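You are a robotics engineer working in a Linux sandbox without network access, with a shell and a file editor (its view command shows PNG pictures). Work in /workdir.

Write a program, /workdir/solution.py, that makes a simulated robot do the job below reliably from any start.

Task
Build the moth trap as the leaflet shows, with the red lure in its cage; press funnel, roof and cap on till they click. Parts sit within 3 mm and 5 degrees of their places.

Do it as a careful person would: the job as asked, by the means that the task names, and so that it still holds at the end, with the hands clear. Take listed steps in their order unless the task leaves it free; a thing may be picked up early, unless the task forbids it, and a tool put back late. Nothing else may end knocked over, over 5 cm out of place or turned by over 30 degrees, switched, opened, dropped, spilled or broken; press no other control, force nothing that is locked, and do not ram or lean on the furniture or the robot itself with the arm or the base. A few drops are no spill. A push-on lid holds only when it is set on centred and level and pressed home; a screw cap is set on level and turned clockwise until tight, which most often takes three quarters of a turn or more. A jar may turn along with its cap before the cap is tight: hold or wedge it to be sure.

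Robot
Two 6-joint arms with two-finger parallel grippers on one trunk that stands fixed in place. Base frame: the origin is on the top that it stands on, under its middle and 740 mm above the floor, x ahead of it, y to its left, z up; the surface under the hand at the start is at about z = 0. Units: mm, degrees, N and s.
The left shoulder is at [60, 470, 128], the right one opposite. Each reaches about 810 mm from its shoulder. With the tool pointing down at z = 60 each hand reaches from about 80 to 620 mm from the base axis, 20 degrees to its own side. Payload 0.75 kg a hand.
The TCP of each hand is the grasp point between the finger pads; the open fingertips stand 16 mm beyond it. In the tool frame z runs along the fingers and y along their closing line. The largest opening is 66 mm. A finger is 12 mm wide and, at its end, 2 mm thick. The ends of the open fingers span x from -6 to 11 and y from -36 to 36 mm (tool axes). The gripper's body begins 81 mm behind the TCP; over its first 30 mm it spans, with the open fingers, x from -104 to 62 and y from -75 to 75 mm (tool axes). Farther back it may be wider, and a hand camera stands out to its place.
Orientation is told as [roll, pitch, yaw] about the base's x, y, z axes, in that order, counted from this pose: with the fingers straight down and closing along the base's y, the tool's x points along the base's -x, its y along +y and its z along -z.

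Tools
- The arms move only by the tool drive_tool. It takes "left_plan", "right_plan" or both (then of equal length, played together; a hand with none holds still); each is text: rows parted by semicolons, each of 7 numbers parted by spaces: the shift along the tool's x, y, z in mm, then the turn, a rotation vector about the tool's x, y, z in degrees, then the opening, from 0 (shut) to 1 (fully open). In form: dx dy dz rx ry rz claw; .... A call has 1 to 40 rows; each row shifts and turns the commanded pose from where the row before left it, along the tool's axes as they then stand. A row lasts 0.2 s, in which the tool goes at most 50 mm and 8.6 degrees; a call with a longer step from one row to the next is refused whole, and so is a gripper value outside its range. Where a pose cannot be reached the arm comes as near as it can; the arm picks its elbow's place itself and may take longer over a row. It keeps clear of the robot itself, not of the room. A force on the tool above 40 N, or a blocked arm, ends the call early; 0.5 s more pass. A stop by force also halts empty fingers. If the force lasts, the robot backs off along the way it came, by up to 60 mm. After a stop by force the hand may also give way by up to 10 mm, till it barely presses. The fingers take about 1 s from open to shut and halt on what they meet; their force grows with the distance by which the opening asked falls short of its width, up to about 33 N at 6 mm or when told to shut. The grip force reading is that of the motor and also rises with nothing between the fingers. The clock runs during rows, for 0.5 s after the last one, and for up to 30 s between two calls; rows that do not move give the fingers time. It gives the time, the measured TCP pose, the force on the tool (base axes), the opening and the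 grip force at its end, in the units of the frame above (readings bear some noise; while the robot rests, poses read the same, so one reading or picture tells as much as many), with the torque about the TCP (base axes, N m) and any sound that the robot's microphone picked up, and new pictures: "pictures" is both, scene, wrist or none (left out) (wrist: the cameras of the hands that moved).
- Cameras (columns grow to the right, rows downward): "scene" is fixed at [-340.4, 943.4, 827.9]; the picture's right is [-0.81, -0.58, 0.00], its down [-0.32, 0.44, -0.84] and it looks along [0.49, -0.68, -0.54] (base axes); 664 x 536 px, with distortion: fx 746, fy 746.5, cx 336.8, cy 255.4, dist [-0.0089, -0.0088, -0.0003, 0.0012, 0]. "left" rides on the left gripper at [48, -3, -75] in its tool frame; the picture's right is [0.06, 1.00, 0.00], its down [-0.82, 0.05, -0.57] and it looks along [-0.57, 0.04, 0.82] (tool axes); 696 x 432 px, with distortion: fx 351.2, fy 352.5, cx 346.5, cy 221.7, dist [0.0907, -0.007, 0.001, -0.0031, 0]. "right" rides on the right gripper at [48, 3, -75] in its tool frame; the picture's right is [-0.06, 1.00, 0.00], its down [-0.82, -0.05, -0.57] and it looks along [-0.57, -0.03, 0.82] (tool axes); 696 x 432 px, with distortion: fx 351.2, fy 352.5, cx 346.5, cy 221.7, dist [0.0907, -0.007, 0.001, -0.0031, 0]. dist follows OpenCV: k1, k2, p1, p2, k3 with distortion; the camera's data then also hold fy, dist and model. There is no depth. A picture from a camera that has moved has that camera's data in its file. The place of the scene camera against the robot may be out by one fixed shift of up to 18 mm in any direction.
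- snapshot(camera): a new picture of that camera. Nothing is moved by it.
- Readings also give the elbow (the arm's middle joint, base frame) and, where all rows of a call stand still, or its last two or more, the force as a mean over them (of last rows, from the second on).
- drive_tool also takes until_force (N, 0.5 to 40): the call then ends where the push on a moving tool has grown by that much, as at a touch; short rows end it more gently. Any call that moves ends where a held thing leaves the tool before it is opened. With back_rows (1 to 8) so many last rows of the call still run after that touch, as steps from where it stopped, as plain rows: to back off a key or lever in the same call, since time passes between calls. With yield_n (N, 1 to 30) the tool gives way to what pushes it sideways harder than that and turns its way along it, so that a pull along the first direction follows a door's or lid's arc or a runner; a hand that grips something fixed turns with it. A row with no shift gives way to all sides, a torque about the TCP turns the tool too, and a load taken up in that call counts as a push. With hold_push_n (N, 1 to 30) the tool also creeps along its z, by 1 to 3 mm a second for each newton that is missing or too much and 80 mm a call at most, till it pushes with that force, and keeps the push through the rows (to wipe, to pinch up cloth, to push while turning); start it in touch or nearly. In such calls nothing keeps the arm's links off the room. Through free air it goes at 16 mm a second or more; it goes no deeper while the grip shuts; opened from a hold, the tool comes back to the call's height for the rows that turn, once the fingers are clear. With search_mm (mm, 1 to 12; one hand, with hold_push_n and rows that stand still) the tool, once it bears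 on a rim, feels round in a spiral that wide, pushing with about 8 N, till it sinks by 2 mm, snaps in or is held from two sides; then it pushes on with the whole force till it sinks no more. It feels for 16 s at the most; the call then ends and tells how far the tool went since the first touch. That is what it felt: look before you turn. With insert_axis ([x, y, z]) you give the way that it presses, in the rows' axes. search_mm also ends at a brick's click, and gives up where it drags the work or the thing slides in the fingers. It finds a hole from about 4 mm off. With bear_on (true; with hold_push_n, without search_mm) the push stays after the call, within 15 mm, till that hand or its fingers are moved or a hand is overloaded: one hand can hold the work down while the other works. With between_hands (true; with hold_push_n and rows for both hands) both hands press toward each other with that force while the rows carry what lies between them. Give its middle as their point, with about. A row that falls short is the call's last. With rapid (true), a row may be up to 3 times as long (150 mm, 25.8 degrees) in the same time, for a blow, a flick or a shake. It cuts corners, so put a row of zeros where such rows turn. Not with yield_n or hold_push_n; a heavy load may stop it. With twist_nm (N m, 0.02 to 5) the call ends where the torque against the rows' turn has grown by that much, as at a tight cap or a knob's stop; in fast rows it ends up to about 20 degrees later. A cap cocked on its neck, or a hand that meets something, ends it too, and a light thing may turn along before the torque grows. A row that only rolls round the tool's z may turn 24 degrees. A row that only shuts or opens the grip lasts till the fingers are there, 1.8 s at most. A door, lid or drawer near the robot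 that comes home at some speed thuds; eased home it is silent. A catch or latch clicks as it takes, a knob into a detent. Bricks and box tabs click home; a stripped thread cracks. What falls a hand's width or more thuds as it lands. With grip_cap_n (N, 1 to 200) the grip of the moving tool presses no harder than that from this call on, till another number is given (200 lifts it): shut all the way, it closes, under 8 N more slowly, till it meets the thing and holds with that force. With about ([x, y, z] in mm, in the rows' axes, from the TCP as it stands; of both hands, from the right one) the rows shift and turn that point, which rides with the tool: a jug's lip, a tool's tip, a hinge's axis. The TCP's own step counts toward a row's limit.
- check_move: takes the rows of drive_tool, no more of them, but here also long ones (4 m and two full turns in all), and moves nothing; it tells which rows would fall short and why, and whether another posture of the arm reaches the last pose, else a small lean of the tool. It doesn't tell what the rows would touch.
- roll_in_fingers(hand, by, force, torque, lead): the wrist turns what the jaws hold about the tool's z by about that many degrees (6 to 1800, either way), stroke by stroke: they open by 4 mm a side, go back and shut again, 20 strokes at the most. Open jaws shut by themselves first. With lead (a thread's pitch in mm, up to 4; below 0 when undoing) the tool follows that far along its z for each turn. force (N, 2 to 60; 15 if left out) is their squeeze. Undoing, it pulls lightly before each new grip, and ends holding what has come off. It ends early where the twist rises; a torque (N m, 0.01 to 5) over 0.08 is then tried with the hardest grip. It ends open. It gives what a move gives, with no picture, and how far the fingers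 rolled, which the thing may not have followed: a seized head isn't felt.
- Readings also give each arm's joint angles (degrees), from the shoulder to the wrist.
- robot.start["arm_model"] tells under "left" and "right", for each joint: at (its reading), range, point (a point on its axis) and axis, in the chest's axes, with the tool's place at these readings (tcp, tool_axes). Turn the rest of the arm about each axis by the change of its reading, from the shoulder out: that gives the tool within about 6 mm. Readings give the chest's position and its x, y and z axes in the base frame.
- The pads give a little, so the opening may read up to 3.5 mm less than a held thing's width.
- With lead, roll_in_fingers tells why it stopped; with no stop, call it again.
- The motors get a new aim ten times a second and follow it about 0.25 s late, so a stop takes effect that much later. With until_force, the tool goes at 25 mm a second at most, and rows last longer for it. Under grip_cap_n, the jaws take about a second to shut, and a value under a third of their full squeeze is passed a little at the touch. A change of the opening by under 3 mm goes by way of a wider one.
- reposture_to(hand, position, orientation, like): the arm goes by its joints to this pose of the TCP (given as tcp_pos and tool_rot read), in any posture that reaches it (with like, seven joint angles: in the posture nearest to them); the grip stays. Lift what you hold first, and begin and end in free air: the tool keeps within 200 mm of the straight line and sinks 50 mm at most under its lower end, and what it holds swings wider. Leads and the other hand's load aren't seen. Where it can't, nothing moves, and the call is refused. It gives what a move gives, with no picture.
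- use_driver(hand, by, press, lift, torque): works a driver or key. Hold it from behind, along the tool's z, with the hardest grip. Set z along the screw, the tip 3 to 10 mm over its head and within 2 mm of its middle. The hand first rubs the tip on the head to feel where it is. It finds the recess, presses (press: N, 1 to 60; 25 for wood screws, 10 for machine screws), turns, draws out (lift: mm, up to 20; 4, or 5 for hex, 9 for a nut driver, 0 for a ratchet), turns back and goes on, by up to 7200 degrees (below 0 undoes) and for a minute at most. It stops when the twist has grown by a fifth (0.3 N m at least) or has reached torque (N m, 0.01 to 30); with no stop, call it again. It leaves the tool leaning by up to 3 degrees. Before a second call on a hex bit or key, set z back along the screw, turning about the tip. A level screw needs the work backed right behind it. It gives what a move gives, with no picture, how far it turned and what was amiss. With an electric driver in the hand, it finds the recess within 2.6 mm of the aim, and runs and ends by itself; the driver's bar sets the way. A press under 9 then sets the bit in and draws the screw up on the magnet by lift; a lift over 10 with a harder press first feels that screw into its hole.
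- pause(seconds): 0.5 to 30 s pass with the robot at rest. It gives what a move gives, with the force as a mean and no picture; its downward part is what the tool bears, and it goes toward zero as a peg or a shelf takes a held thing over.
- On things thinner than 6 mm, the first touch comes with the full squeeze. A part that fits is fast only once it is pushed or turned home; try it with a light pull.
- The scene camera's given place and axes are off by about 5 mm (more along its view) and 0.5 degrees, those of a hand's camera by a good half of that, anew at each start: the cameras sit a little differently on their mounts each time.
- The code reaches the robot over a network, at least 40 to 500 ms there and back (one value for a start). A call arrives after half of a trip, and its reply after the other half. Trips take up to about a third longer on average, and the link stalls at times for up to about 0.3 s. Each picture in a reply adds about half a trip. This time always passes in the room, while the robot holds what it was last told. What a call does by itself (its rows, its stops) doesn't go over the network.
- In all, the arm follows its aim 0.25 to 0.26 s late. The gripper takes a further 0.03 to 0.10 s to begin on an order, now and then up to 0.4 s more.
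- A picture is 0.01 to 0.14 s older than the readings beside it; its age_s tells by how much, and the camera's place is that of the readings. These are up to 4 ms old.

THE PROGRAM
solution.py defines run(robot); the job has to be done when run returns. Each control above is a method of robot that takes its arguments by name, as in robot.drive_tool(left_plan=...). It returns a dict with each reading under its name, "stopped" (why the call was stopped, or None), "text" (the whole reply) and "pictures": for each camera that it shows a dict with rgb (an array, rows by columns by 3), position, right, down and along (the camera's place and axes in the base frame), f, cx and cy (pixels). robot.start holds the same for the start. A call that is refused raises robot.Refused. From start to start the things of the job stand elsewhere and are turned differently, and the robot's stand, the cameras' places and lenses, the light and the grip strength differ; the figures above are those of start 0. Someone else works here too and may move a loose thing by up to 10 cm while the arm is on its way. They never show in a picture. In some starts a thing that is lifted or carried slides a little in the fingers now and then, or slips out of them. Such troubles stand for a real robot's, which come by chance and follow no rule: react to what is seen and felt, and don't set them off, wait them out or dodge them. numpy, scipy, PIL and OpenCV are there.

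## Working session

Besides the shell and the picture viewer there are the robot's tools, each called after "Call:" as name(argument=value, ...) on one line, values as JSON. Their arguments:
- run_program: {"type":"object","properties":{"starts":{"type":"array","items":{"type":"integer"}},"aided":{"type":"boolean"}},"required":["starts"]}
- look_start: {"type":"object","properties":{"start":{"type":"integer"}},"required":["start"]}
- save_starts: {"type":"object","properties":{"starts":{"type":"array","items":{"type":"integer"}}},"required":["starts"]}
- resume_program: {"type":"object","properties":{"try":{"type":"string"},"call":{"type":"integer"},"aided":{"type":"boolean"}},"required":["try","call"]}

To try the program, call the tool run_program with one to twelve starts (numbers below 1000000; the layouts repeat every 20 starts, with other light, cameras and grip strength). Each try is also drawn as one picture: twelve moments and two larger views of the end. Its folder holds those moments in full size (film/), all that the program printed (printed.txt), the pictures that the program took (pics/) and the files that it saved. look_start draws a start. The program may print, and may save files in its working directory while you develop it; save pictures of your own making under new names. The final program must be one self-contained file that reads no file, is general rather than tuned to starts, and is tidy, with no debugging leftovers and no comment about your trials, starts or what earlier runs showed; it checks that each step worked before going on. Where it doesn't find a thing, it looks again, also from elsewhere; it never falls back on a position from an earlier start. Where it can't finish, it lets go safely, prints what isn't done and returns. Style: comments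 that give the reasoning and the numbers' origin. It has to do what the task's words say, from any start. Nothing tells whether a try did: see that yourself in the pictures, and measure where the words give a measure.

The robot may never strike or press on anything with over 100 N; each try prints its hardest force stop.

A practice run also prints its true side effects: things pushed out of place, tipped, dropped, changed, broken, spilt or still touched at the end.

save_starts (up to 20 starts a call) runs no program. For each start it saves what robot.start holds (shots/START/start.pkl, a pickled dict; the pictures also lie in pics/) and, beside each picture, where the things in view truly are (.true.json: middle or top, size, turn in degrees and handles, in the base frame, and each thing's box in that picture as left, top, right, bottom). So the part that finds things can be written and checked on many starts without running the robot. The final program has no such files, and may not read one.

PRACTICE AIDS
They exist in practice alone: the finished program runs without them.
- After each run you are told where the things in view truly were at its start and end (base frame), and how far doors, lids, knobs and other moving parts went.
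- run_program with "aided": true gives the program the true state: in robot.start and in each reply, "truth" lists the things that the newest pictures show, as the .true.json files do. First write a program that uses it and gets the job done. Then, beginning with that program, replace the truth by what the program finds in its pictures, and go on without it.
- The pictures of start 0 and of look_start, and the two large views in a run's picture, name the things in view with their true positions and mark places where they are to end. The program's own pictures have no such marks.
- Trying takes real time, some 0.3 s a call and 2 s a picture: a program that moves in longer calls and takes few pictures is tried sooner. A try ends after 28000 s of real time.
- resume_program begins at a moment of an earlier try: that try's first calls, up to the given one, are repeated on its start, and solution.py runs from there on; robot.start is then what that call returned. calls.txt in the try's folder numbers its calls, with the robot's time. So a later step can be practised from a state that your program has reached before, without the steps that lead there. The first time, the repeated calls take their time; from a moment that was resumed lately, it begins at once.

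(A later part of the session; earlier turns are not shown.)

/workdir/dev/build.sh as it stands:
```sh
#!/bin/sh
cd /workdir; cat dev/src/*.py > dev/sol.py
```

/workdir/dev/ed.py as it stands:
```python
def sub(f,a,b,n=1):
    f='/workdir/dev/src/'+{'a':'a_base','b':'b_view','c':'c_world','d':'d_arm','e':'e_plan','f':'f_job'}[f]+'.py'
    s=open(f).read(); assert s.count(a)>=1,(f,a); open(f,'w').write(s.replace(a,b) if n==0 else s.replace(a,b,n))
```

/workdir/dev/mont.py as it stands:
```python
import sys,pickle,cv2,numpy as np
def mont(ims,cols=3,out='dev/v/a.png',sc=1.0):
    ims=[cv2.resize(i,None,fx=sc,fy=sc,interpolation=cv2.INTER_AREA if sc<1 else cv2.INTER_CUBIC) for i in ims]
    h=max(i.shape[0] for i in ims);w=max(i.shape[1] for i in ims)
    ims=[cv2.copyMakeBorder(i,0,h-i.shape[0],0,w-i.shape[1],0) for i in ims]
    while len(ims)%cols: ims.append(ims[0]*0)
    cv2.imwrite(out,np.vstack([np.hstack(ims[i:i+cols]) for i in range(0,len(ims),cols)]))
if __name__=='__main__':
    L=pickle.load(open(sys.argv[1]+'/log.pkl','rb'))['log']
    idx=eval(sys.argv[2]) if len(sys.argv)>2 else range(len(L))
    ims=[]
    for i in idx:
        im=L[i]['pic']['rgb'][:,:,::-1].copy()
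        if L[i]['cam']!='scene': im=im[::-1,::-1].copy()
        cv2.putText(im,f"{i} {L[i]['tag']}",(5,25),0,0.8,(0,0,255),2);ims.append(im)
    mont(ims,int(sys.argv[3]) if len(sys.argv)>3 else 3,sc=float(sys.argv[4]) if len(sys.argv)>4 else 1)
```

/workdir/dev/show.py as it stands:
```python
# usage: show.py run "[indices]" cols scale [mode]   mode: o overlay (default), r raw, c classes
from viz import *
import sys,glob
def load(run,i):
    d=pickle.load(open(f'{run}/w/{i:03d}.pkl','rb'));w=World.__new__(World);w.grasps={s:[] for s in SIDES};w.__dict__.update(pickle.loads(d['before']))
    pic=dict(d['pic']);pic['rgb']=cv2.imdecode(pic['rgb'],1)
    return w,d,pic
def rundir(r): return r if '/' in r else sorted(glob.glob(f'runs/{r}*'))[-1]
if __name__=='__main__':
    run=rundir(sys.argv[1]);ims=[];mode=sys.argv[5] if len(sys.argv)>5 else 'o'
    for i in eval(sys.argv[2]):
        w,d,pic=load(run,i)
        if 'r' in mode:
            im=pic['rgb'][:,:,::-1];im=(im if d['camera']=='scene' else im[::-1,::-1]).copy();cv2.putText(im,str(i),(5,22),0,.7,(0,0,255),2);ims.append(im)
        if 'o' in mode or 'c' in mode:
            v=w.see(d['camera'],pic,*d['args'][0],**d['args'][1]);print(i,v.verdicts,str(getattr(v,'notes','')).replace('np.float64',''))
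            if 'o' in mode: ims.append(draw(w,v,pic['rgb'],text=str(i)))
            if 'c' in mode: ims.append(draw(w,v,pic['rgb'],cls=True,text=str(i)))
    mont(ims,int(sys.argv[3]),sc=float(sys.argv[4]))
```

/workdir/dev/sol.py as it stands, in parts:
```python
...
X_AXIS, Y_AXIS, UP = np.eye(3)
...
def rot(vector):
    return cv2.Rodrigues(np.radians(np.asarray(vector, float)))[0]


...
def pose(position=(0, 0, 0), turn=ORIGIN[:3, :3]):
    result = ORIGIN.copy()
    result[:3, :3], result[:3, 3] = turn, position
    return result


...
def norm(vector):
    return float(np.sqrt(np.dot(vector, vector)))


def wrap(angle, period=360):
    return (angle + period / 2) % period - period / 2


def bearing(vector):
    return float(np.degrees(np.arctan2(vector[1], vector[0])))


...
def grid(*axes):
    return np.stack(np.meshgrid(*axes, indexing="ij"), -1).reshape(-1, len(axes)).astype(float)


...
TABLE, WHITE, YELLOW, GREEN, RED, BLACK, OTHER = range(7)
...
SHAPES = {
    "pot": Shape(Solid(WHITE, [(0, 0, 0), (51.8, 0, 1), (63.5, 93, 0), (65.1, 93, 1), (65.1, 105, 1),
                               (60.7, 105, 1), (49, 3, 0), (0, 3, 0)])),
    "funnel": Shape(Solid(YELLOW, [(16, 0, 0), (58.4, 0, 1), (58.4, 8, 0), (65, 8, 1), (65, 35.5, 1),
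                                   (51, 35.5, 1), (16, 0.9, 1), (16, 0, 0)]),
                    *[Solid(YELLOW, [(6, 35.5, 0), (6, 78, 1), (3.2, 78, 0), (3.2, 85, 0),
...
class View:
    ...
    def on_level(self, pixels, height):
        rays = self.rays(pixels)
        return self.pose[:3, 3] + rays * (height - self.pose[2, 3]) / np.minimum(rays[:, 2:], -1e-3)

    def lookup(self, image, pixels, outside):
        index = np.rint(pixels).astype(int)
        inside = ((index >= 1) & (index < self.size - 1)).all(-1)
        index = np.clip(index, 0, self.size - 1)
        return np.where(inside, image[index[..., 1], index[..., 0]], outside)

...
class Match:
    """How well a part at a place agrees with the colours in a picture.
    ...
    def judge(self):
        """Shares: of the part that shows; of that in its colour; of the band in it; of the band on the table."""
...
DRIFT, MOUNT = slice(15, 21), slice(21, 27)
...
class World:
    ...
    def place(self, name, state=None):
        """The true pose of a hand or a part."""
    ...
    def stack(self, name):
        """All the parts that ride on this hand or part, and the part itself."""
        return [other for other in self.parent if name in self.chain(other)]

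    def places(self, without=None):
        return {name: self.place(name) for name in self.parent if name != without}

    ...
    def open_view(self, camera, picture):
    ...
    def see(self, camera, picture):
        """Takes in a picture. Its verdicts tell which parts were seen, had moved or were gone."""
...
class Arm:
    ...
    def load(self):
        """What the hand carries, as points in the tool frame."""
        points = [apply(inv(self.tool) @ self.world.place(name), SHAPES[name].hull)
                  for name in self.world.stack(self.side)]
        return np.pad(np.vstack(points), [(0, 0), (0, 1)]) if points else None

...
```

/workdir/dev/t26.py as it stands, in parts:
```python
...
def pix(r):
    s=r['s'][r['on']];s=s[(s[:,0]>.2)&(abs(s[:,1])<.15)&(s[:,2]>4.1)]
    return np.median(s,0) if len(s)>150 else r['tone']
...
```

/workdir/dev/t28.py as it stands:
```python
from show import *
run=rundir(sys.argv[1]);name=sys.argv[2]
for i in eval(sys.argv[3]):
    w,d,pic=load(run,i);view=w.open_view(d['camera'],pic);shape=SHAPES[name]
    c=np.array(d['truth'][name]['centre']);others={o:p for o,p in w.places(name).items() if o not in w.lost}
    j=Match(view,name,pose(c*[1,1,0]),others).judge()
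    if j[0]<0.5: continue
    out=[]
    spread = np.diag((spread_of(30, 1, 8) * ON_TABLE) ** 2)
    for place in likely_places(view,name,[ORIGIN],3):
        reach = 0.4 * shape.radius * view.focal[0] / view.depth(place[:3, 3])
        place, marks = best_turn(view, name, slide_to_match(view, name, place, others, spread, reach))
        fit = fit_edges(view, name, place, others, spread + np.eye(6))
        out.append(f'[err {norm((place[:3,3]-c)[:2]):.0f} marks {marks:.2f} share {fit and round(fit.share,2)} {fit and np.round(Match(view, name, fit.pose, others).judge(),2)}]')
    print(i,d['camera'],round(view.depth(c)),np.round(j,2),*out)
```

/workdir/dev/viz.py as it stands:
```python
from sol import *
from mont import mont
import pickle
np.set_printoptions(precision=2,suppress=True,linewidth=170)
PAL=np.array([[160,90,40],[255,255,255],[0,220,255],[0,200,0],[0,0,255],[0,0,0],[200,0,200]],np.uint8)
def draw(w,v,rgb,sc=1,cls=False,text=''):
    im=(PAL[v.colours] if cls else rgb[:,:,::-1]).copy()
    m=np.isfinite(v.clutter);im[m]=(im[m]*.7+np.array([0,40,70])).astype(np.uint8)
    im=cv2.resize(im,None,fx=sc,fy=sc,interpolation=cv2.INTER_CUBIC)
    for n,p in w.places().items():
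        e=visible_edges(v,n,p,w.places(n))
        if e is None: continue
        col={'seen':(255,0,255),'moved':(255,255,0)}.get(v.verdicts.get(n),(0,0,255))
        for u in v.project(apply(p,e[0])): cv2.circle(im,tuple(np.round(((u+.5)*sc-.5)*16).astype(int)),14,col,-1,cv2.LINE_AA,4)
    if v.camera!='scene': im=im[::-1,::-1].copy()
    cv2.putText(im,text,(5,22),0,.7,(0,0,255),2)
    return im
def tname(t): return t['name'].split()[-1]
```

View /workdir/dev/v/a.png

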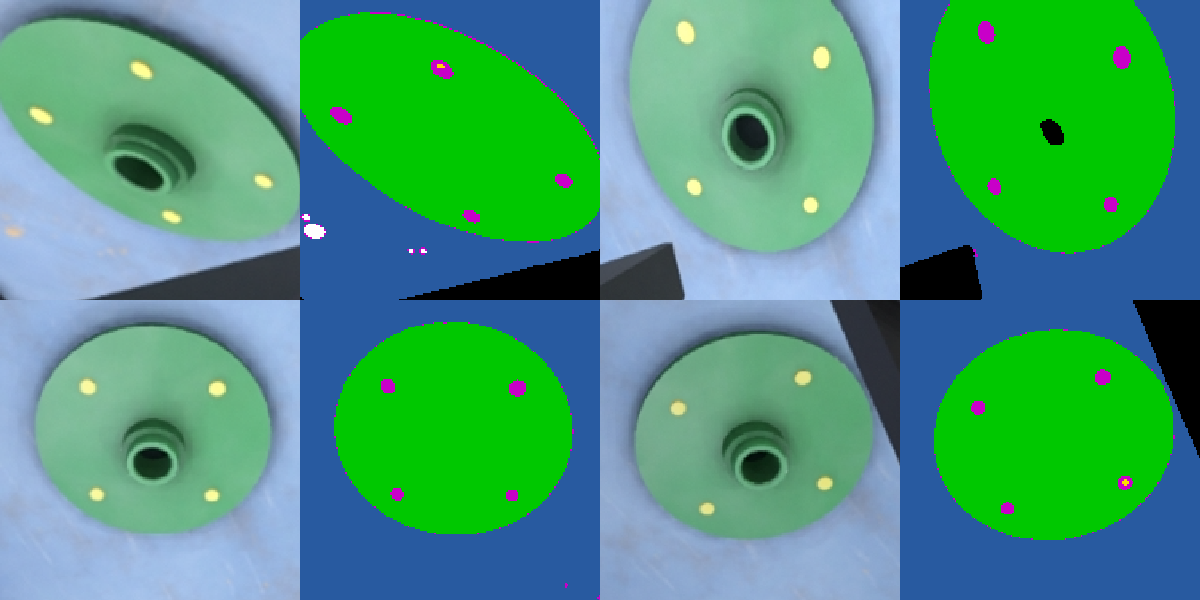

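```bash
cd /workdir; export OMP_NUM_THREADS=1; cat > dev/t30.py <<'EOF'
from t26 import *
import collections
D=collections.defaultdict(list)
for r in R:
    t=pix(r);s=r['s'];b,g,l=(s-t).T
    rd=(-s[:,0]/2-s[:,1])+t[0]/2+t[1]-.2
    for key,m in (('funnel',(r['col']==YELLOW)&(r['names']==b'funnel')),('dots',(r['col']==YELLOW)&(r['names']==b'roof')),('red',r['col']==RED),('green',r['col']==GREEN),('white',r['col']==WHITE),('black',r['col']==BLACK),('table',r['col']==TABLE)):
        if m.sum()>=3: D[key].append((r['run'][5:],np.percentile(np.c_[b,g,rd,l][m],[20,50,80],axis=0)))
for k,v in D.items():
    A=np.array([x[1] for x in v]);print(k,len(A))
    for j,n in enumerate(('bluish','greenish','reddish','light')):
        print('   ',n,'low(1%,5% of p20)',np.percentile(A[:,0,j],[1,5]).round(2),'med',np.median(A[:,1,j]).round(2),'high(95%,99% of p80)',np.percentile(A[:,2,j],[95,99]).round(2))
by=collections.defaultdict(list)
for r in R: by[r['run'][5:],r['cam']].append(pix(r))
T=np.array([np.median(v,0) for v in by.values()]);print('tones',T.min(0),T.max(0))
for key in ('dots','red','green'):
    by=collections.defaultdict(list)
    for n,x in D[key]: by[n].append(x[1])
    print(key,*[f'{n[9:]}:{np.median(v,0)[[0,1,2]].round(2).tolist()}' for n,v in by.items()])
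EOF
python dev/t30.py
```

```text
red 330
    bluish low(1%,5% of p20) [-1.75 -1.71] med -1.42 high(95%,99% of p80) [-1.07 -0.91]
    greenish low(1%,5% of p20) [-0.5  -0.48] med -0.42 high(95%,99% of p80) [-0.34 -0.19]
    reddish low(1%,5% of p20) [0.49 0.68] med 0.94 high(95%,99% of p80) [1.06 1.09]
    light low(1%,5% of p20) [-2.65 -2.06] med -0.87 high(95%,99% of p80) [-0.21 -0.14]
white 867
    bluish low(1%,5% of p20) [-0.46 -0.43] med -0.33 high(95%,99% of p80) [-0.15 -0.09]
    greenish low(1%,5% of p20) [-0.  0.] med 0.02 high(95%,99% of p80) [0.05 0.07]
    reddish low(1%,5% of p20) [-0.17 -0.15] med -0.06 high(95%,99% of p80) [-0.02 -0.01]
    light low(1%,5% of p20) [-0.79 -0.44] med 0.13 high(95%,99% of p80) [0.6 0.7]
black 549
    bluish low(1%,5% of p20) [-0.52 -0.41] med -0.24 high(95%,99% of p80) [-0.08 -0.04]
    greenish low(1%,5% of p20) [-0.11 -0.04] med 0.01 high(95%,99% of p80) [0.13 0.18]
    reddish low(1%,5% of p20) [-0.21 -0.19] med -0.1 high(95%,99% of p80) [0.01 0.15]
    light low(1%,5% of p20) [-2.42 -2.17] med -1.29 high(95%,99% of p80) [-0.59 -0.45]
table 1389
    bluish low(1%,5% of p20) [-0.9  -0.09] med 0.0 high(95%,99% of p80) [0.05 0.06]
    greenish low(1%,5% of p20) [-0.01 -0.01] med -0.0 high(95%,99% of p80) [0.02 0.4 ]
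    reddish low(1%,5% of p20) [-0.23 -0.22] med -0.2 high(95%,99% of p80) [-0.17 -0.15]
    light low(1%,5% of p20) [-0.51 -0.22] med 0.0 high(95%,99% of p80) [0.15 0.21]
green 830
    bluish low(1%,5% of p20) [-0.43 -0.26] med -0.18 high(95%,99% of p80) [-0.09 -0.03]
    greenish low(1%,5% of p20) [0.24 0.27] med 0.4 high(95%,99% of p80) [0.52 0.56]
    reddish low(1%,5% of p20) [-0.68 -0.64] med -0.51 high(95%,99% of p80) [-0.36 -0.32]
    light low(1%,5% of p20) [-1.83 -0.95] med -0.3 high(95%,99% of p80) [-0.06 -0.  ]
funnel 585
    bluish low(1%,5% of p20) [-2.24 -2.14] med -1.72 high(95%,99% of p80) [-1.27 -1.03]
    greenish low(1%,5% of p20) [0.24 0.31] med 0.47 high(95%,99% of p80) [0.65 0.7 ]
    reddish low(1%,5% of p20) [0.04 0.09] med 0.18 high(95%,99% of p80) [0.25 0.26]
    light low(1%,5% of p20) [-0.73 -0.63] med -0.15 high(95%,99% of p80) [0.2  0.27]
dots 615
    bluish low(1%,5% of p20) [-1.89 -1.73] med -1.42 high(95%,99% of p80) [-0.85 -0.16]
    greenish low(1%,5% of p20) [0.21 0.26] med 0.38 high(95%,99% of p80) [0.53 0.58]
    reddish low(1%,5% of p20) [-0.54 -0.04] med 0.14 high(95%,99% of p80) [0.18 0.18]
    light low(1%,5% of p20) [-0.34 -0.1 ] med 0.19 high(95%,99% of p80) [0.36 0.41]
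tones [ 0.29 -0.05  4.65] [0.58 0.   5.26]
dots 12:[-1.42, 0.36, 0.16] 13:[-1.49, 0.38, 0.17] 16:[-1.51, 0.41, 0.15] 17:[-0.21, 0.41, -0.49] 18:[-1.52, 0.41, 0.15] 19:[-1.52, 0.41, 0.15] 20:[-1.35, 0.37, 0.07] 25:[-1.42, 0.36, 0.15] 26:[-1.13, 0.35, 0.02] 44:[-1.55, 0.41, 0.15] 50:[-1.49, 0.4, 0.15] 51:[-1.36, 0.36, 0.12] 52:[-1.43, 0.38, 0.14] 53:[-1.48, 0.39, 0.15] 54:[-1.5, 0.38, 0.14] 55:[-1.43, 0.4, 0.13] 56:[-1.4, 0.38, 0.12] 57:[-1.41, 0.38, 0.11] 58:[-1.4, 0.38, 0.11] 59:[-1.19, 0.36, 0.03] 60:[-1.55, 0.42, 0.15] 61:[-1.25, 0.36, 0.06] 62:[-0.93, 0.3, -0.02]
red 12:[-1.35, -0.43, 0.9] 13:[-1.44, -0.43, 0.95] 16:[-1.46, -0.43, 0.96] 17:[-1.45, -0.41, 0.96] 18:[-1.39, -0.39, 0.91] 19:[-1.46, -0.41, 0.95] 20:[-1.42, -0.42, 0.94] 25:[-1.46, -0.44, 0.97] 26:[-1.33, -0.42, 0.92] 44:[-1.47, -0.45, 0.99] 50:[-1.38, -0.43, 0.93] 51:[-1.47, -0.42, 0.96] 52:[-1.35, -0.41, 0.88] 53:[-1.43, -0.43, 0.95] 54:[-1.45, -0.43, 0.96] 55:[-1.41, -0.42, 0.93] 56:[-1.39, -0.42, 0.92] 57:[-1.42, -0.41, 0.92] 58:[-1.37, -0.43, 0.92] 59:[-1.39, -0.41, 0.91] 60:[-1.44, -0.42, 0.95] 61:[-1.38, -0.45, 0.94] 62:[-1.33, -0.42, 0.88]
green 12:[-0.16, 0.4, -0.51] 13:[-0.16, 0.38, -0.51] 16:[-0.21, 0.41, -0.49] 17:[-0.18, 0.42, -0.52] 18:[-0.16, 0.41, -0.52] 19:[-0.17, 0.4, -0.51] 20:[-0.2, 0.4, -0.5] 25:[-0.19, 0.39, -0.5] 26:[-0.11, 0.4, -0.54] 44:[-0.18, 0.4, -0.51] 50:[-0.17, 0.38, -0.49] 51:[-0.18, 0.4, -0.52] 52:[-0.14, 0.41, -0.53] 53:[-0.17, 0.4, -0.51] 54:[-0.2, 0.4, -0.49] 55:[-0.17, 0.4, -0.51] 56:[-0.21, 0.4, -0.5] 57:[-0.18, 0.39, -0.49] 58:[-0.16, 0.41, -0.53] 59:[-0.15, 0.39, -0.52] 60:[-0.19, 0.42, -0.53] 61:[-0.19, 0.4, -0.51] 62:[-0.16, 0.4, -0.52]
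```

```bash
cd /workdir/dev; python - <<'EOF'
from ed import sub
sub('b','''        colours[(bluish < -0.9) & (reddish > -0.05)] = YELLOW
''','''        colours[(bluish < -0.9) & (reddish > -0.05)] = YELLOW
        colours[(bluish < -0.5) & (reddish > -0.2) & (greenish > 0.12) & (light > 0)] = YELLOW     # overexposed
''')
EOF
cd /workdir; sh dev/build.sh; export OMP_NUM_THREADS=1; python dev/t28.py 028_start62 roof "range(24)" | cut -c1-200; python dev/t8.py 2>&1 | head -3; head -30 dev/t8.py; python dev/show.py 022_start17 "[24,30,36,44,50,56]" 3 0.62 o | cut -c1-100
```

```text
4 right 366 [0.77 0.95 0.05 0.93] [err 6 marks 3.00 share 0.94 [0.7  0.98 0.03 0.94]]
6 right 383 [0.64 0.97 0.01 0.99] [err 2 marks 2.00 share 0.97 [0.63 0.99 0.02 0.97]]
7 left 458 [0.98 0.97 0.01 0.98] [err 2 marks 4.00 share 0.92 [0.98 0.98 0.02 0.96]]
8 left 556 [0.91 0.97 0.05 0.95] [err 4 marks 3.75 share 0.97 [0.91 0.99 0.02 0.98]]
11 scene 1273 [0.51 0.99 0.06 0.91] [err 3 marks 1.00 share 0.87 [0.5  1.   0.03 0.96]]
12 scene 1273 [0.52 0.99 0.03 0.96] [err 3 marks 1.00 share 0.89 [0.52 1.   0.03 0.96]]
13 left 440 [0.5  0.98 0.   0.99] [err 1 marks 2.00 share 0.94 [0.48 0.98 0.01 0.98]]
16 right 345 [0.92 0.98 0.03 0.95] [err 1 marks 3.94 share 0.97 [0.87 0.98 0.02 0.97]]
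18 left 576 [1.   0.98 0.04 0.95] [err 4 marks 3.69 share 0.92 [1.   0.98 0.03 0.96]]
20 right 297 [0.51 0.95 0.   1.  ] [err 4 marks 1.00 share 0.95 [0.5  0.99 0.01 0.99]]
23 right 416 [1.   0.98 0.05 0.95] [err 3 marks 4.00 share 0.91 [1.   0.98 0.02 0.98]]
Traceback (most recent call last):
  File "/workdir/dev/t8.py", line 3, in <module>
    for s in eval(sys.argv[1]):
from viz import *
import json,glob,sys
for s in eval(sys.argv[1]):
    st=pickle.load(open(f'shots/{s}/start.pkl','rb'));T={}
    for f in glob.glob(f'shots/{s}/pics/*.true.json'): T.update({tname(t):t for t in json.load(open(f))['things']})
    w=World(st)
    for c in('scene','left','right'): v=w.see(c,st['pictures'][c])
    print(s,' '.join(f"{n}({w.place(n)[0,3]-T[n]['centre'][0]:.0f},{w.place(n)[1,3]-T[n]['centre'][1]:.0f}"+(f",{wrap(bearing(w.place(n)[:3,0])-T[n]['yaw'],90):.0f}" if n in('roof','funnel') else '')+")" if n in w.parent and n in T else f"{n}--" for n in SHAPES),sorted(w.mount_known))
24 {'pot': 'hidden', 'funnel': 'hidden', 'roof': 'seen', 'cap': 'hidden', 'cage': 'hidden', 'lure': 
30 {'pot': 'hidden', 'funnel': 'seen', 'roof': 'seen', 'cap': 'seen', 'cage': 'hidden', 'lure': 'hid
36 {'pot': 'there', 'funnel': 'seen', 'roof': 'hidden', 'cap': 'hidden', 'cage': 'seen', 'lure': 'hi
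44 {'pot': 'hidden', 'funnel': 'hidden', 'roof': 'seen', 'cap': 'hidden', 'cage': 'seen', 'lure': 'h
50 {'pot': 'hidden', 'funnel': 'hidden', 'roof': 'seen', 'cap': 'hidden', 'cage': 'seen', 'lure': 's
56 {'pot': 'hidden', 'funnel': 'hidden', 'roof': 'seen', 'cap': 'seen', 'cage': 'seen', 'lure': None
```

View /workdir/dev/v/a.png

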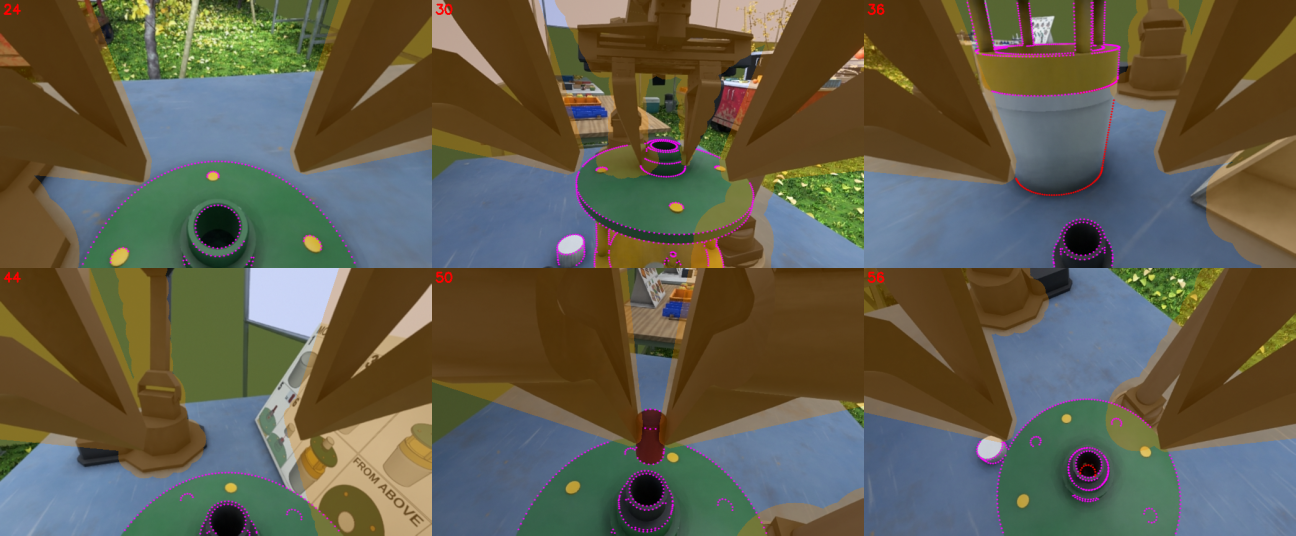

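Call:
save_starts(starts=[300,301,302,303,304,305,306,307,308,309,310,311,312,313,314,315,316,317,318,319])

```text
shots/300: start.pkl, pics/000_scene.true.json, pics/000_right.true.json, pics/000_left.true.json
shots/301: start.pkl, pics/000_scene.true.json, pics/000_right.true.json, pics/000_left.true.json
shots/302: start.pkl, pics/000_scene.true.json, pics/000_right.true.json, pics/000_left.true.json
shots/303: start.pkl, pics/000_scene.true.json, pics/000_right.true.json, pics/000_left.true.json
shots/304: start.pkl, pics/000_scene.true.json, pics/000_right.true.json, pics/000_left.true.json
shots/305: start.pkl, pics/000_scene.true.json, pics/000_right.true.json, pics/000_left.true.json
shots/306: start.pkl, pics/000_scene.true.json, pics/000_right.true.json, pics/000_left.true.json
shots/307: start.pkl, pics/000_scene.true.json, pics/000_right.true.json, pics/000_left.true.json
shots/308: start.pkl, pics/000_scene.true.json, pics/000_right.true.json, pics/000_left.true.json
shots/309: start.pkl, pics/000_scene.true.json, pics/000_right.true.json, pics/000_left.true.json
shots/310: start.pkl, pics/000_scene.true.json, pics/000_right.true.json, pics/000_left.true.json
shots/311: start.pkl, pics/000_scene.true.json, pics/000_right.true.json, pics/000_left.true.json
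shots/312: start.pkl, pics/000_scene.true.json, pics/000_right.true.json, pics/000_left.true.json
shots/313: start.pkl, pics/000_scene.true.json, pics/000_right.true.json, pics/000_left.true.json
shots/314: start.pkl, pics/000_scene.true.json, pics/000_right.true.json, pics/000_left.true.json
shots/315: start.pkl, pics/000_scene.true.json, pics/000_right.true.json, pics/000_left.true.json
shots/316: start.pkl, pics/000_scene.true.json, pics/000_right.true.json, pics/000_left.true.json
shots/317: start.pkl, pics/000_scene.true.json, pics/000_right.true.json, pics/000_left.true.json
shots/318: start.pkl, pics/000_scene.true.json, pics/000_right.true.json, pics/000_left.true.json
shots/319: start.pkl, pics/000_scene.true.json, pics/000_right.true.json, pics/000_left.true.json
```

Call:
save_starts(starts=[320,321,322,323,324,325,326,327,328,329,330,331,332,333,334,335,336,337,338,339])

```text
shots/320: start.pkl, pics/000_scene.true.json, pics/000_right.true.json, pics/000_left.true.json
shots/321: start.pkl, pics/000_scene.true.json, pics/000_right.true.json, pics/000_left.true.json
shots/322: start.pkl, pics/000_scene.true.json, pics/000_right.true.json, pics/000_left.true.json
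shots/323: start.pkl, pics/000_scene.true.json, pics/000_right.true.json, pics/000_left.true.json
shots/324: start.pkl, pics/000_scene.true.json, pics/000_right.true.json, pics/000_left.true.json
shots/325: start.pkl, pics/000_scene.true.json, pics/000_right.true.json, pics/000_left.true.json
shots/326: start.pkl, pics/000_scene.true.json, pics/000_right.true.json, pics/000_left.true.json
shots/327: start.pkl, pics/000_scene.true.json, pics/000_right.true.json, pics/000_left.true.json
shots/328: start.pkl, pics/000_scene.true.json, pics/000_right.true.json, pics/000_left.true.json
shots/329: start.pkl, pics/000_scene.true.json, pics/000_right.true.json, pics/000_left.true.json
shots/330: start.pkl, pics/000_scene.true.json, pics/000_right.true.json, pics/000_left.true.json
shots/331: start.pkl, pics/000_scene.true.json, pics/000_right.true.json, pics/000_left.true.json
shots/332: start.pkl, pics/000_scene.true.json, pics/000_right.true.json, pics/000_left.true.json
shots/333: start.pkl, pics/000_scene.true.json, pics/000_right.true.json, pics/000_left.true.json
shots/334: start.pkl, pics/000_scene.true.json, pics/000_right.true.json, pics/000_left.true.json
shots/335: start.pkl, pics/000_scene.true.json, pics/000_right.true.json, pics/000_left.true.json
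shots/336: start.pkl, pics/000_scene.true.json, pics/000_right.true.json, pics/000_left.true.json
shots/337: start.pkl, pics/000_scene.true.json, pics/000_right.true.json, pics/000_left.true.json
shots/338: start.pkl, pics/000_scene.true.json, pics/000_right.true.json, pics/000_left.true.json
shots/339: start.pkl, pics/000_scene.true.json, pics/000_right.true.json, pics/000_left.true.json
```

Call:
save_starts(starts=[340,341,342,343,344,345,346,347,348,349,350,351,352,353,354,355,356,357,358,359])

```text
shots/340: start.pkl, pics/000_scene.true.json, pics/000_right.true.json, pics/000_left.true.json
shots/341: start.pkl, pics/000_scene.true.json, pics/000_right.true.json, pics/000_left.true.json
shots/342: start.pkl, pics/000_scene.true.json, pics/000_right.true.json, pics/000_left.true.json
shots/343: start.pkl, pics/000_scene.true.json, pics/000_right.true.json, pics/000_left.true.json
shots/344: start.pkl, pics/000_scene.true.json, pics/000_right.true.json, pics/000_left.true.json
shots/345: start.pkl, pics/000_scene.true.json, pics/000_right.true.json, pics/000_left.true.json
shots/346: start.pkl, pics/000_scene.true.json, pics/000_right.true.json, pics/000_left.true.json
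shots/347: start.pkl, pics/000_scene.true.json, pics/000_right.true.json, pics/000_left.true.json
shots/348: start.pkl, pics/000_scene.true.json, pics/000_right.true.json, pics/000_left.true.json
shots/349: start.pkl, pics/000_scene.true.json, pics/000_right.true.json, pics/000_left.true.json
shots/350: start.pkl, pics/000_scene.true.json, pics/000_right.true.json, pics/000_left.true.json
shots/351: start.pkl, pics/000_scene.true.json, pics/000_right.true.json, pics/000_left.true.json
shots/352: start.pkl, pics/000_scene.true.json, pics/000_right.true.json, pics/000_left.true.json
shots/353: start.pkl, pics/000_scene.true.json, pics/000_right.true.json, pics/000_left.true.json
shots/354: start.pkl, pics/000_scene.true.json, pics/000_right.true.json, pics/000_left.true.json
shots/355: start.pkl, pics/000_scene.true.json, pics/000_right.true.json, pics/000_left.true.json
shots/356: start.pkl, pics/000_scene.true.json, pics/000_right.true.json, pics/000_left.true.json
shots/357: start.pkl, pics/000_scene.true.json, pics/000_right.true.json, pics/000_left.true.json
shots/358: start.pkl, pics/000_scene.true.json, pics/000_right.true.json, pics/000_left.true.json
shots/359: start.pkl, pics/000_scene.true.json, pics/000_right.true.json, pics/000_left.true.json
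```

Call:
save_starts(starts=[360,361,362,363,364,365,366,367,368,369,370,371,372,373,374,375,376,377,378,379])

```text
shots/360: start.pkl, pics/000_scene.true.json, pics/000_right.true.json, pics/000_left.true.json
shots/361: start.pkl, pics/000_scene.true.json, pics/000_right.true.json, pics/000_left.true.json
shots/362: start.pkl, pics/000_scene.true.json, pics/000_right.true.json, pics/000_left.true.json
shots/363: start.pkl, pics/000_scene.true.json, pics/000_right.true.json, pics/000_left.true.json
shots/364: start.pkl, pics/000_scene.true.json, pics/000_right.true.json, pics/000_left.true.json
shots/365: start.pkl, pics/000_scene.true.json, pics/000_right.true.json, pics/000_left.true.json
shots/366: start.pkl, pics/000_scene.true.json, pics/000_right.true.json, pics/000_left.true.json
shots/367: start.pkl, pics/000_scene.true.json, pics/000_right.true.json, pics/000_left.true.json
shots/368: start.pkl, pics/000_scene.true.json, pics/000_right.true.json, pics/000_left.true.json
shots/369: start.pkl, pics/000_scene.true.json, pics/000_right.true.json, pics/000_left.true.json
shots/370: start.pkl, pics/000_scene.true.json, pics/000_right.true.json, pics/000_left.true.json
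shots/371: start.pkl, pics/000_scene.true.json, pics/000_right.true.json, pics/000_left.true.json
shots/372: start.pkl, pics/000_scene.true.json, pics/000_right.true.json, pics/000_left.true.json
shots/373: start.pkl, pics/000_scene.true.json, pics/000_right.true.json, pics/000_left.true.json
shots/374: start.pkl, pics/000_scene.true.json, pics/000_right.true.json, pics/000_left.true.json
shots/375: start.pkl, pics/000_scene.true.json, pics/000_right.true.json, pics/000_left.true.json
shots/376: start.pkl, pics/000_scene.true.json, pics/000_right.true.json, pics/000_left.true.json
shots/377: start.pkl, pics/000_scene.true.json, pics/000_right.true.json, pics/000_left.true.json
shots/378: start.pkl, pics/000_scene.true.json, pics/000_right.true.json, pics/000_left.true.json
shots/379: start.pkl, pics/000_scene.true.json, pics/000_right.true.json, pics/000_left.true.json
```

```bash
cd /workdir; export OMP_NUM_THREADS=1; cat > dev/t31.py <<'EOF'
from viz import *
import json,glob,sys
rows=[]
for s in eval(sys.argv[1]):
    st=pickle.load(open(f'shots/{s}/start.pkl','rb'));T={}
    for f in glob.glob(f'shots/{s}/pics/*.true.json'): T.update({tname(t):t for t in json.load(open(f))['things']})
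    w=World(st);miss=[];V=[]
    for c in('scene','left','right'): V.append(w.see(c,st['pictures'][c]))
    for n in SHAPES:
        if n not in T: continue
        if n in w.parent:
            e=norm((w.place(n)[:3,3]-T[n]['centre'])[:2])
            if e>25: miss.append(f'{n}:WRONG{e:.0f}')
            if n in('roof','funnel') and abs(wrap(bearing(w.place(n)[:3,0])-T[n]['yaw'],90))>5: miss.append(n+':turn')
        else:
            j=max((Match(v,n,pose([*T[n]['centre'][:2],0],rot(T[n]['yaw']*UP)),w.places(n)).judge()[0],v.camera) for v in V)
            if j[0]>.8: miss.append(f'{n}:{j[1]}')
    t=np.array(list(w.tone.values()));rows.append((s,t))
    if miss or len(w.mount_known)<2: print(s,*miss,len(w.mount_known),end=' | ')
print()
for lab,f in (('bright',lambda t:-t[:,2].max()),('dark',lambda t:t[:,2].min()),('least blue',lambda t:t[:,0].min()),('most blue',lambda t:-t[:,0].max()),('green',lambda t:-t[:,1].max()),('magenta',lambda t:t[:,1].min())):
    print(lab,[(s,round(abs(float(f(t))),2)) for s,t in sorted(rows,key=lambda r:f(r[1]))[:5]])
EOF
python dev/t31.py "[*range(20),*range(300,380)]"
```

```text
1 cage:WRONG155 2 | 3 pot:scene cap:scene 2 | 6 cage:scene 2 | 8 1 | 15 lure:scene 1 | 17 lure:scene 1 | 18 1 | 19 cage:scene 2 | 306 cage:scene 2 | 307 cage:scene 2 | 309 lure:scene 2 | 310 cage:scene 2 | 312 cage:scene 2 | 315 lure:scene 2 | 317 lure:scene 2 | 318 pot:scene 1 | 323 pot:scene 2 | 326 cage:scene 2 | 327 cap:left cage:scene 2 | 330 1 | 334 1 | 337 1 | 338 cage:scene 0 | 339 cage:scene 2 | 348 cage:scene 2 | 357 pot:scene 2 | 361 pot:scene 2 | 366 cage:scene 2 | 367 cage:scene 2 | 368 cap:scene 2 | 370 1 | 375 1 | 376 lure:scene 2 | 377 cage:WRONG265 2 | 378 cage:scene 2 | 
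bright [(335, 5.32), (336, 5.18), (302, 5.17), (372, 5.16), (308, 5.15)]
dark [(312, 4.6), (331, 4.6), (13, 4.64), (330, 4.65), (365, 4.66)]
least blue [(334, 0.22), (329, 0.22), (376, 0.23), (7, 0.23), (337, 0.24)]
most blue [(376, 0.84), (13, 0.54), (362, 0.53), (3, 0.52), (330, 0.52)]
green [(376, 0.06), (3, 0.02), (362, 0.01), (346, 0.01), (366, 0.01)]
magenta [(315, 0.06), (337, 0.06), (0, 0.05), (9, 0.05), (313, 0.05)]
```

```bash
cd /workdir; export OMP_NUM_THREADS=1; cat > dev/t32.py <<'EOF'
from viz import *
import sys
ims=[]
for s,cam in eval(sys.argv[1]):
    st=pickle.load(open(f'shots/{s}/start.pkl','rb'));w=World(st)
    for c in('scene','left','right'):
        v=w.see(c,st['pictures'][c])
        if c==cam: ims+=[draw(w,v,st['pictures'][c]['rgb'],cls=k,text=f'{s}{c}') for k in (0,1)]
    print(s,{k:t.round(2).tolist() for k,t in w.tone.items()},w.mount_known)
mont(ims,4,sc=.48)
EOF
python dev/t32.py "[(376,'left'),(376,'right'),(338,'left'),(338,'right'),(327,'left'),(335,'left'),(377,'scene'),(1,'scene')]"
```

```text
376 {'scene': [0.8399999737739563, 0.05999999865889549, 4.96999979019165], 'right': [0.23000000417232513, -0.029999999329447746, 4.96999979019165], 'left': [0.3400000035762787, -0.019999999552965164, 5.059999942779541]} {'left', 'right'}
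376 {'scene': [0.8399999737739563, 0.05999999865889549, 4.96999979019165], 'right': [0.23000000417232513, -0.029999999329447746, 4.96999979019165], 'left': [0.3400000035762787, -0.019999999552965164, 5.059999942779541]} {'left', 'right'}
338 {'scene': [0.3700000047683716, -0.029999999329447746, 5.019999980926514], 'right': [0.3400000035762787, -0.019999999552965164, 5.019999980926514], 'left': [0.41999998688697815, -0.019999999552965164, 4.880000114440918]} set()
338 {'scene': [0.3700000047683716, -0.029999999329447746, 5.019999980926514], 'right': [0.3400000035762787, -0.019999999552965164, 5.019999980926514], 'left': [0.41999998688697815, -0.019999999552965164, 4.880000114440918]} set()
327 {'scene': [0.4000000059604645, -0.029999999329447746, 4.889999866485596], 'right': [0.44999998807907104, -0.03999999910593033, 4.71999979019165], 'left': [0.4099999964237213, -0.029999999329447746, 4.920000076293945]} {'left', 'right'}
335 {'scene': [0.28999999165534973, -0.029999999329447746, 5.090000152587891], 'right': [0.3799999952316284, -0.029999999329447746, 5.320000171661377], 'left': [0.3100000023841858, -0.029999999329447746, 5.050000190734863]} {'left', 'right'}
377 {'scene': [0.38999998569488525, -0.029999999329447746, 5.0], 'right': [0.46000000834465027, -0.019999999552965164, 4.900000095367432], 'left': [0.41999998688697815, -0.029999999329447746, 4.849999904632568]} {'left', 'right'}
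1 {'scene': [0.4099999964237213, -0.009999999776482582, 4.869999885559082], 'right': [0.46000000834465027, -0.009999999776482582, 4.760000228881836], 'left': [0.3799999952316284, -0.029999999329447746, 4.800000190734863]} {'left', 'right'}
```

View /workdir/dev/v/a.png

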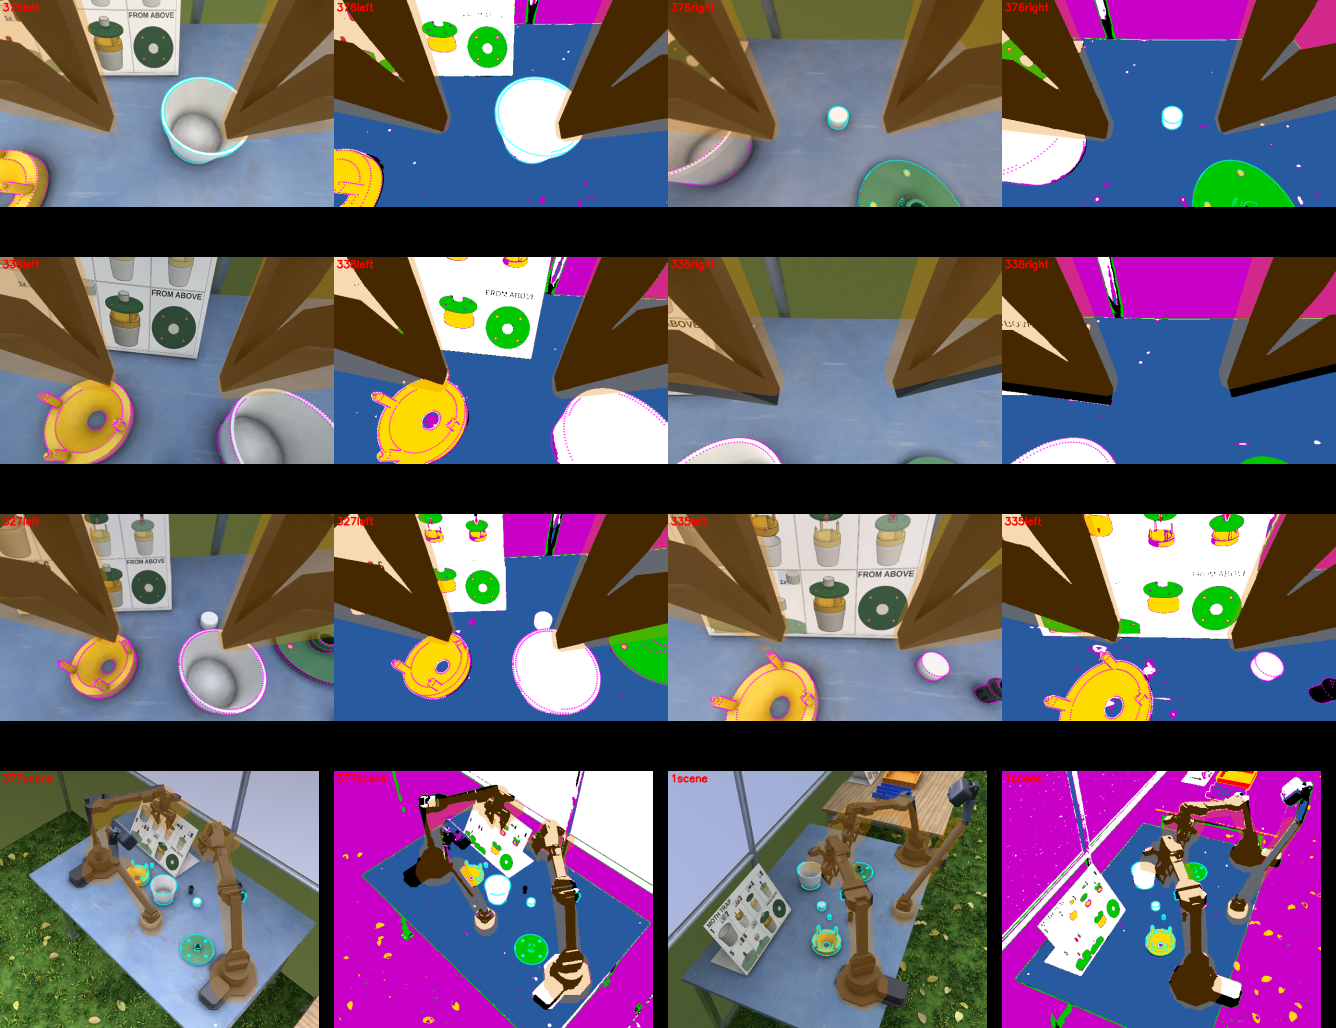

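```bash
cd /workdir; export OMP_NUM_THREADS=1; cat > dev/t33.py <<'EOF'
from show import *
out=[];M=[]
for s in [*range(20),*range(300,380)]:
    st=pickle.load(open(f'shots/{s}/start.pkl','rb'));w=World(st)
    for c in('scene','left','right'):
        v=w.open_view(c,st['pictures'][c])
        red, green, blue = np.moveaxis(np.log(v.image + 4), -1, 0)
        S=np.stack([blue - red, green - (red + blue) / 2, np.log(v.image.mean(2) + 4)], -1)
        spots = grid(*[np.arange(2, size, 5) for size in v.size])
        over_table = (abs(v.on_level(spots, 0)[:, :2] - [300, 0]) < [340, 560]).all(1)
        spots = spots[over_table & (v.lookup(v.clutter, spots, 0) == np.inf)].astype(int);x=S[spots[:,1],spots[:,0]]
        q=np.percentile(x[:,0],85);sel=x[x[:,0]>q-.15]
        out.append((s,c,q,*np.median(sel,0),len(sel)/len(x),w.tone[c][0]))
        if c in w.mount_known: M.append(w.state[w.slots[c][MOUNT]])
for k,rev in ((3,0),(3,1),(4,0),(4,1),(6,0)): print(k,[(o[0],o[1][0],round(float(o[k]),2),round(float(o[7]),2)) for o in sorted(out,key=lambda o:o[k],reverse=rev)[:6]])
M=np.array(M);print(len(M),M.std(0),M.min(0),M.max(0))
for run in sorted(glob.glob('runs/02[2-8]*')):
    n=len(glob.glob(run+'/w/*.pkl'));k=next((i for i in range(n) if len(load(run,i)[0].mount_known)==2),None)
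    if k!=3: print(run[5:],k,end='; ')
EOF
python dev/t33.py
```

```text
3 [(334, 's', 0.16, 0.22), (329, 'r', 0.17, 0.22), (328, 's', 0.22, 0.25), (376, 'r', 0.22, 0.23), (337, 'l', 0.23, 0.24), (7, 's', 0.23, 0.23)]
3 [(376, 's', 0.85, 0.84), (13, 'r', 0.55, 0.54), (362, 's', 0.53, 0.53), (3, 'l', 0.52, 0.52), (330, 's', 0.52, 0.52), (315, 'r', 0.49, 0.49)]
4 [(315, 'r', -0.06, 0.49), (337, 'l', -0.06, 0.24), (0, 'l', -0.05, 0.38), (9, 'r', -0.05, 0.36), (313, 'l', -0.05, 0.37), (339, 'r', -0.05, 0.33)]
4 [(376, 's', 0.06, 0.84), (3, 'l', 0.02, 0.52), (362, 's', 0.01, 0.53), (346, 's', 0.01, 0.39), (366, 's', 0.01, 0.44), (359, 'l', 0.0, 0.29)]
6 [(377, 'l', 0.18, 0.42), (17, 'l', 0.38, 0.43), (337, 'l', 0.4, 0.24), (10, 'l', 0.4, 0.36), (317, 'l', 0.41, 0.32), (357, 'l', 0.42, 0.35)]
188 [2.39 1.68 2.93 0.13 0.11 0.15] [-5.7  -3.39 -8.63 -0.27 -0.33 -0.36] [5.88 4.9  6.5  0.29 0.32 0.36]
022_start17 8; 022_start18 8; 027_start52 4; 027_start53 8; 027_start54 8; 027_start60 8; 
```

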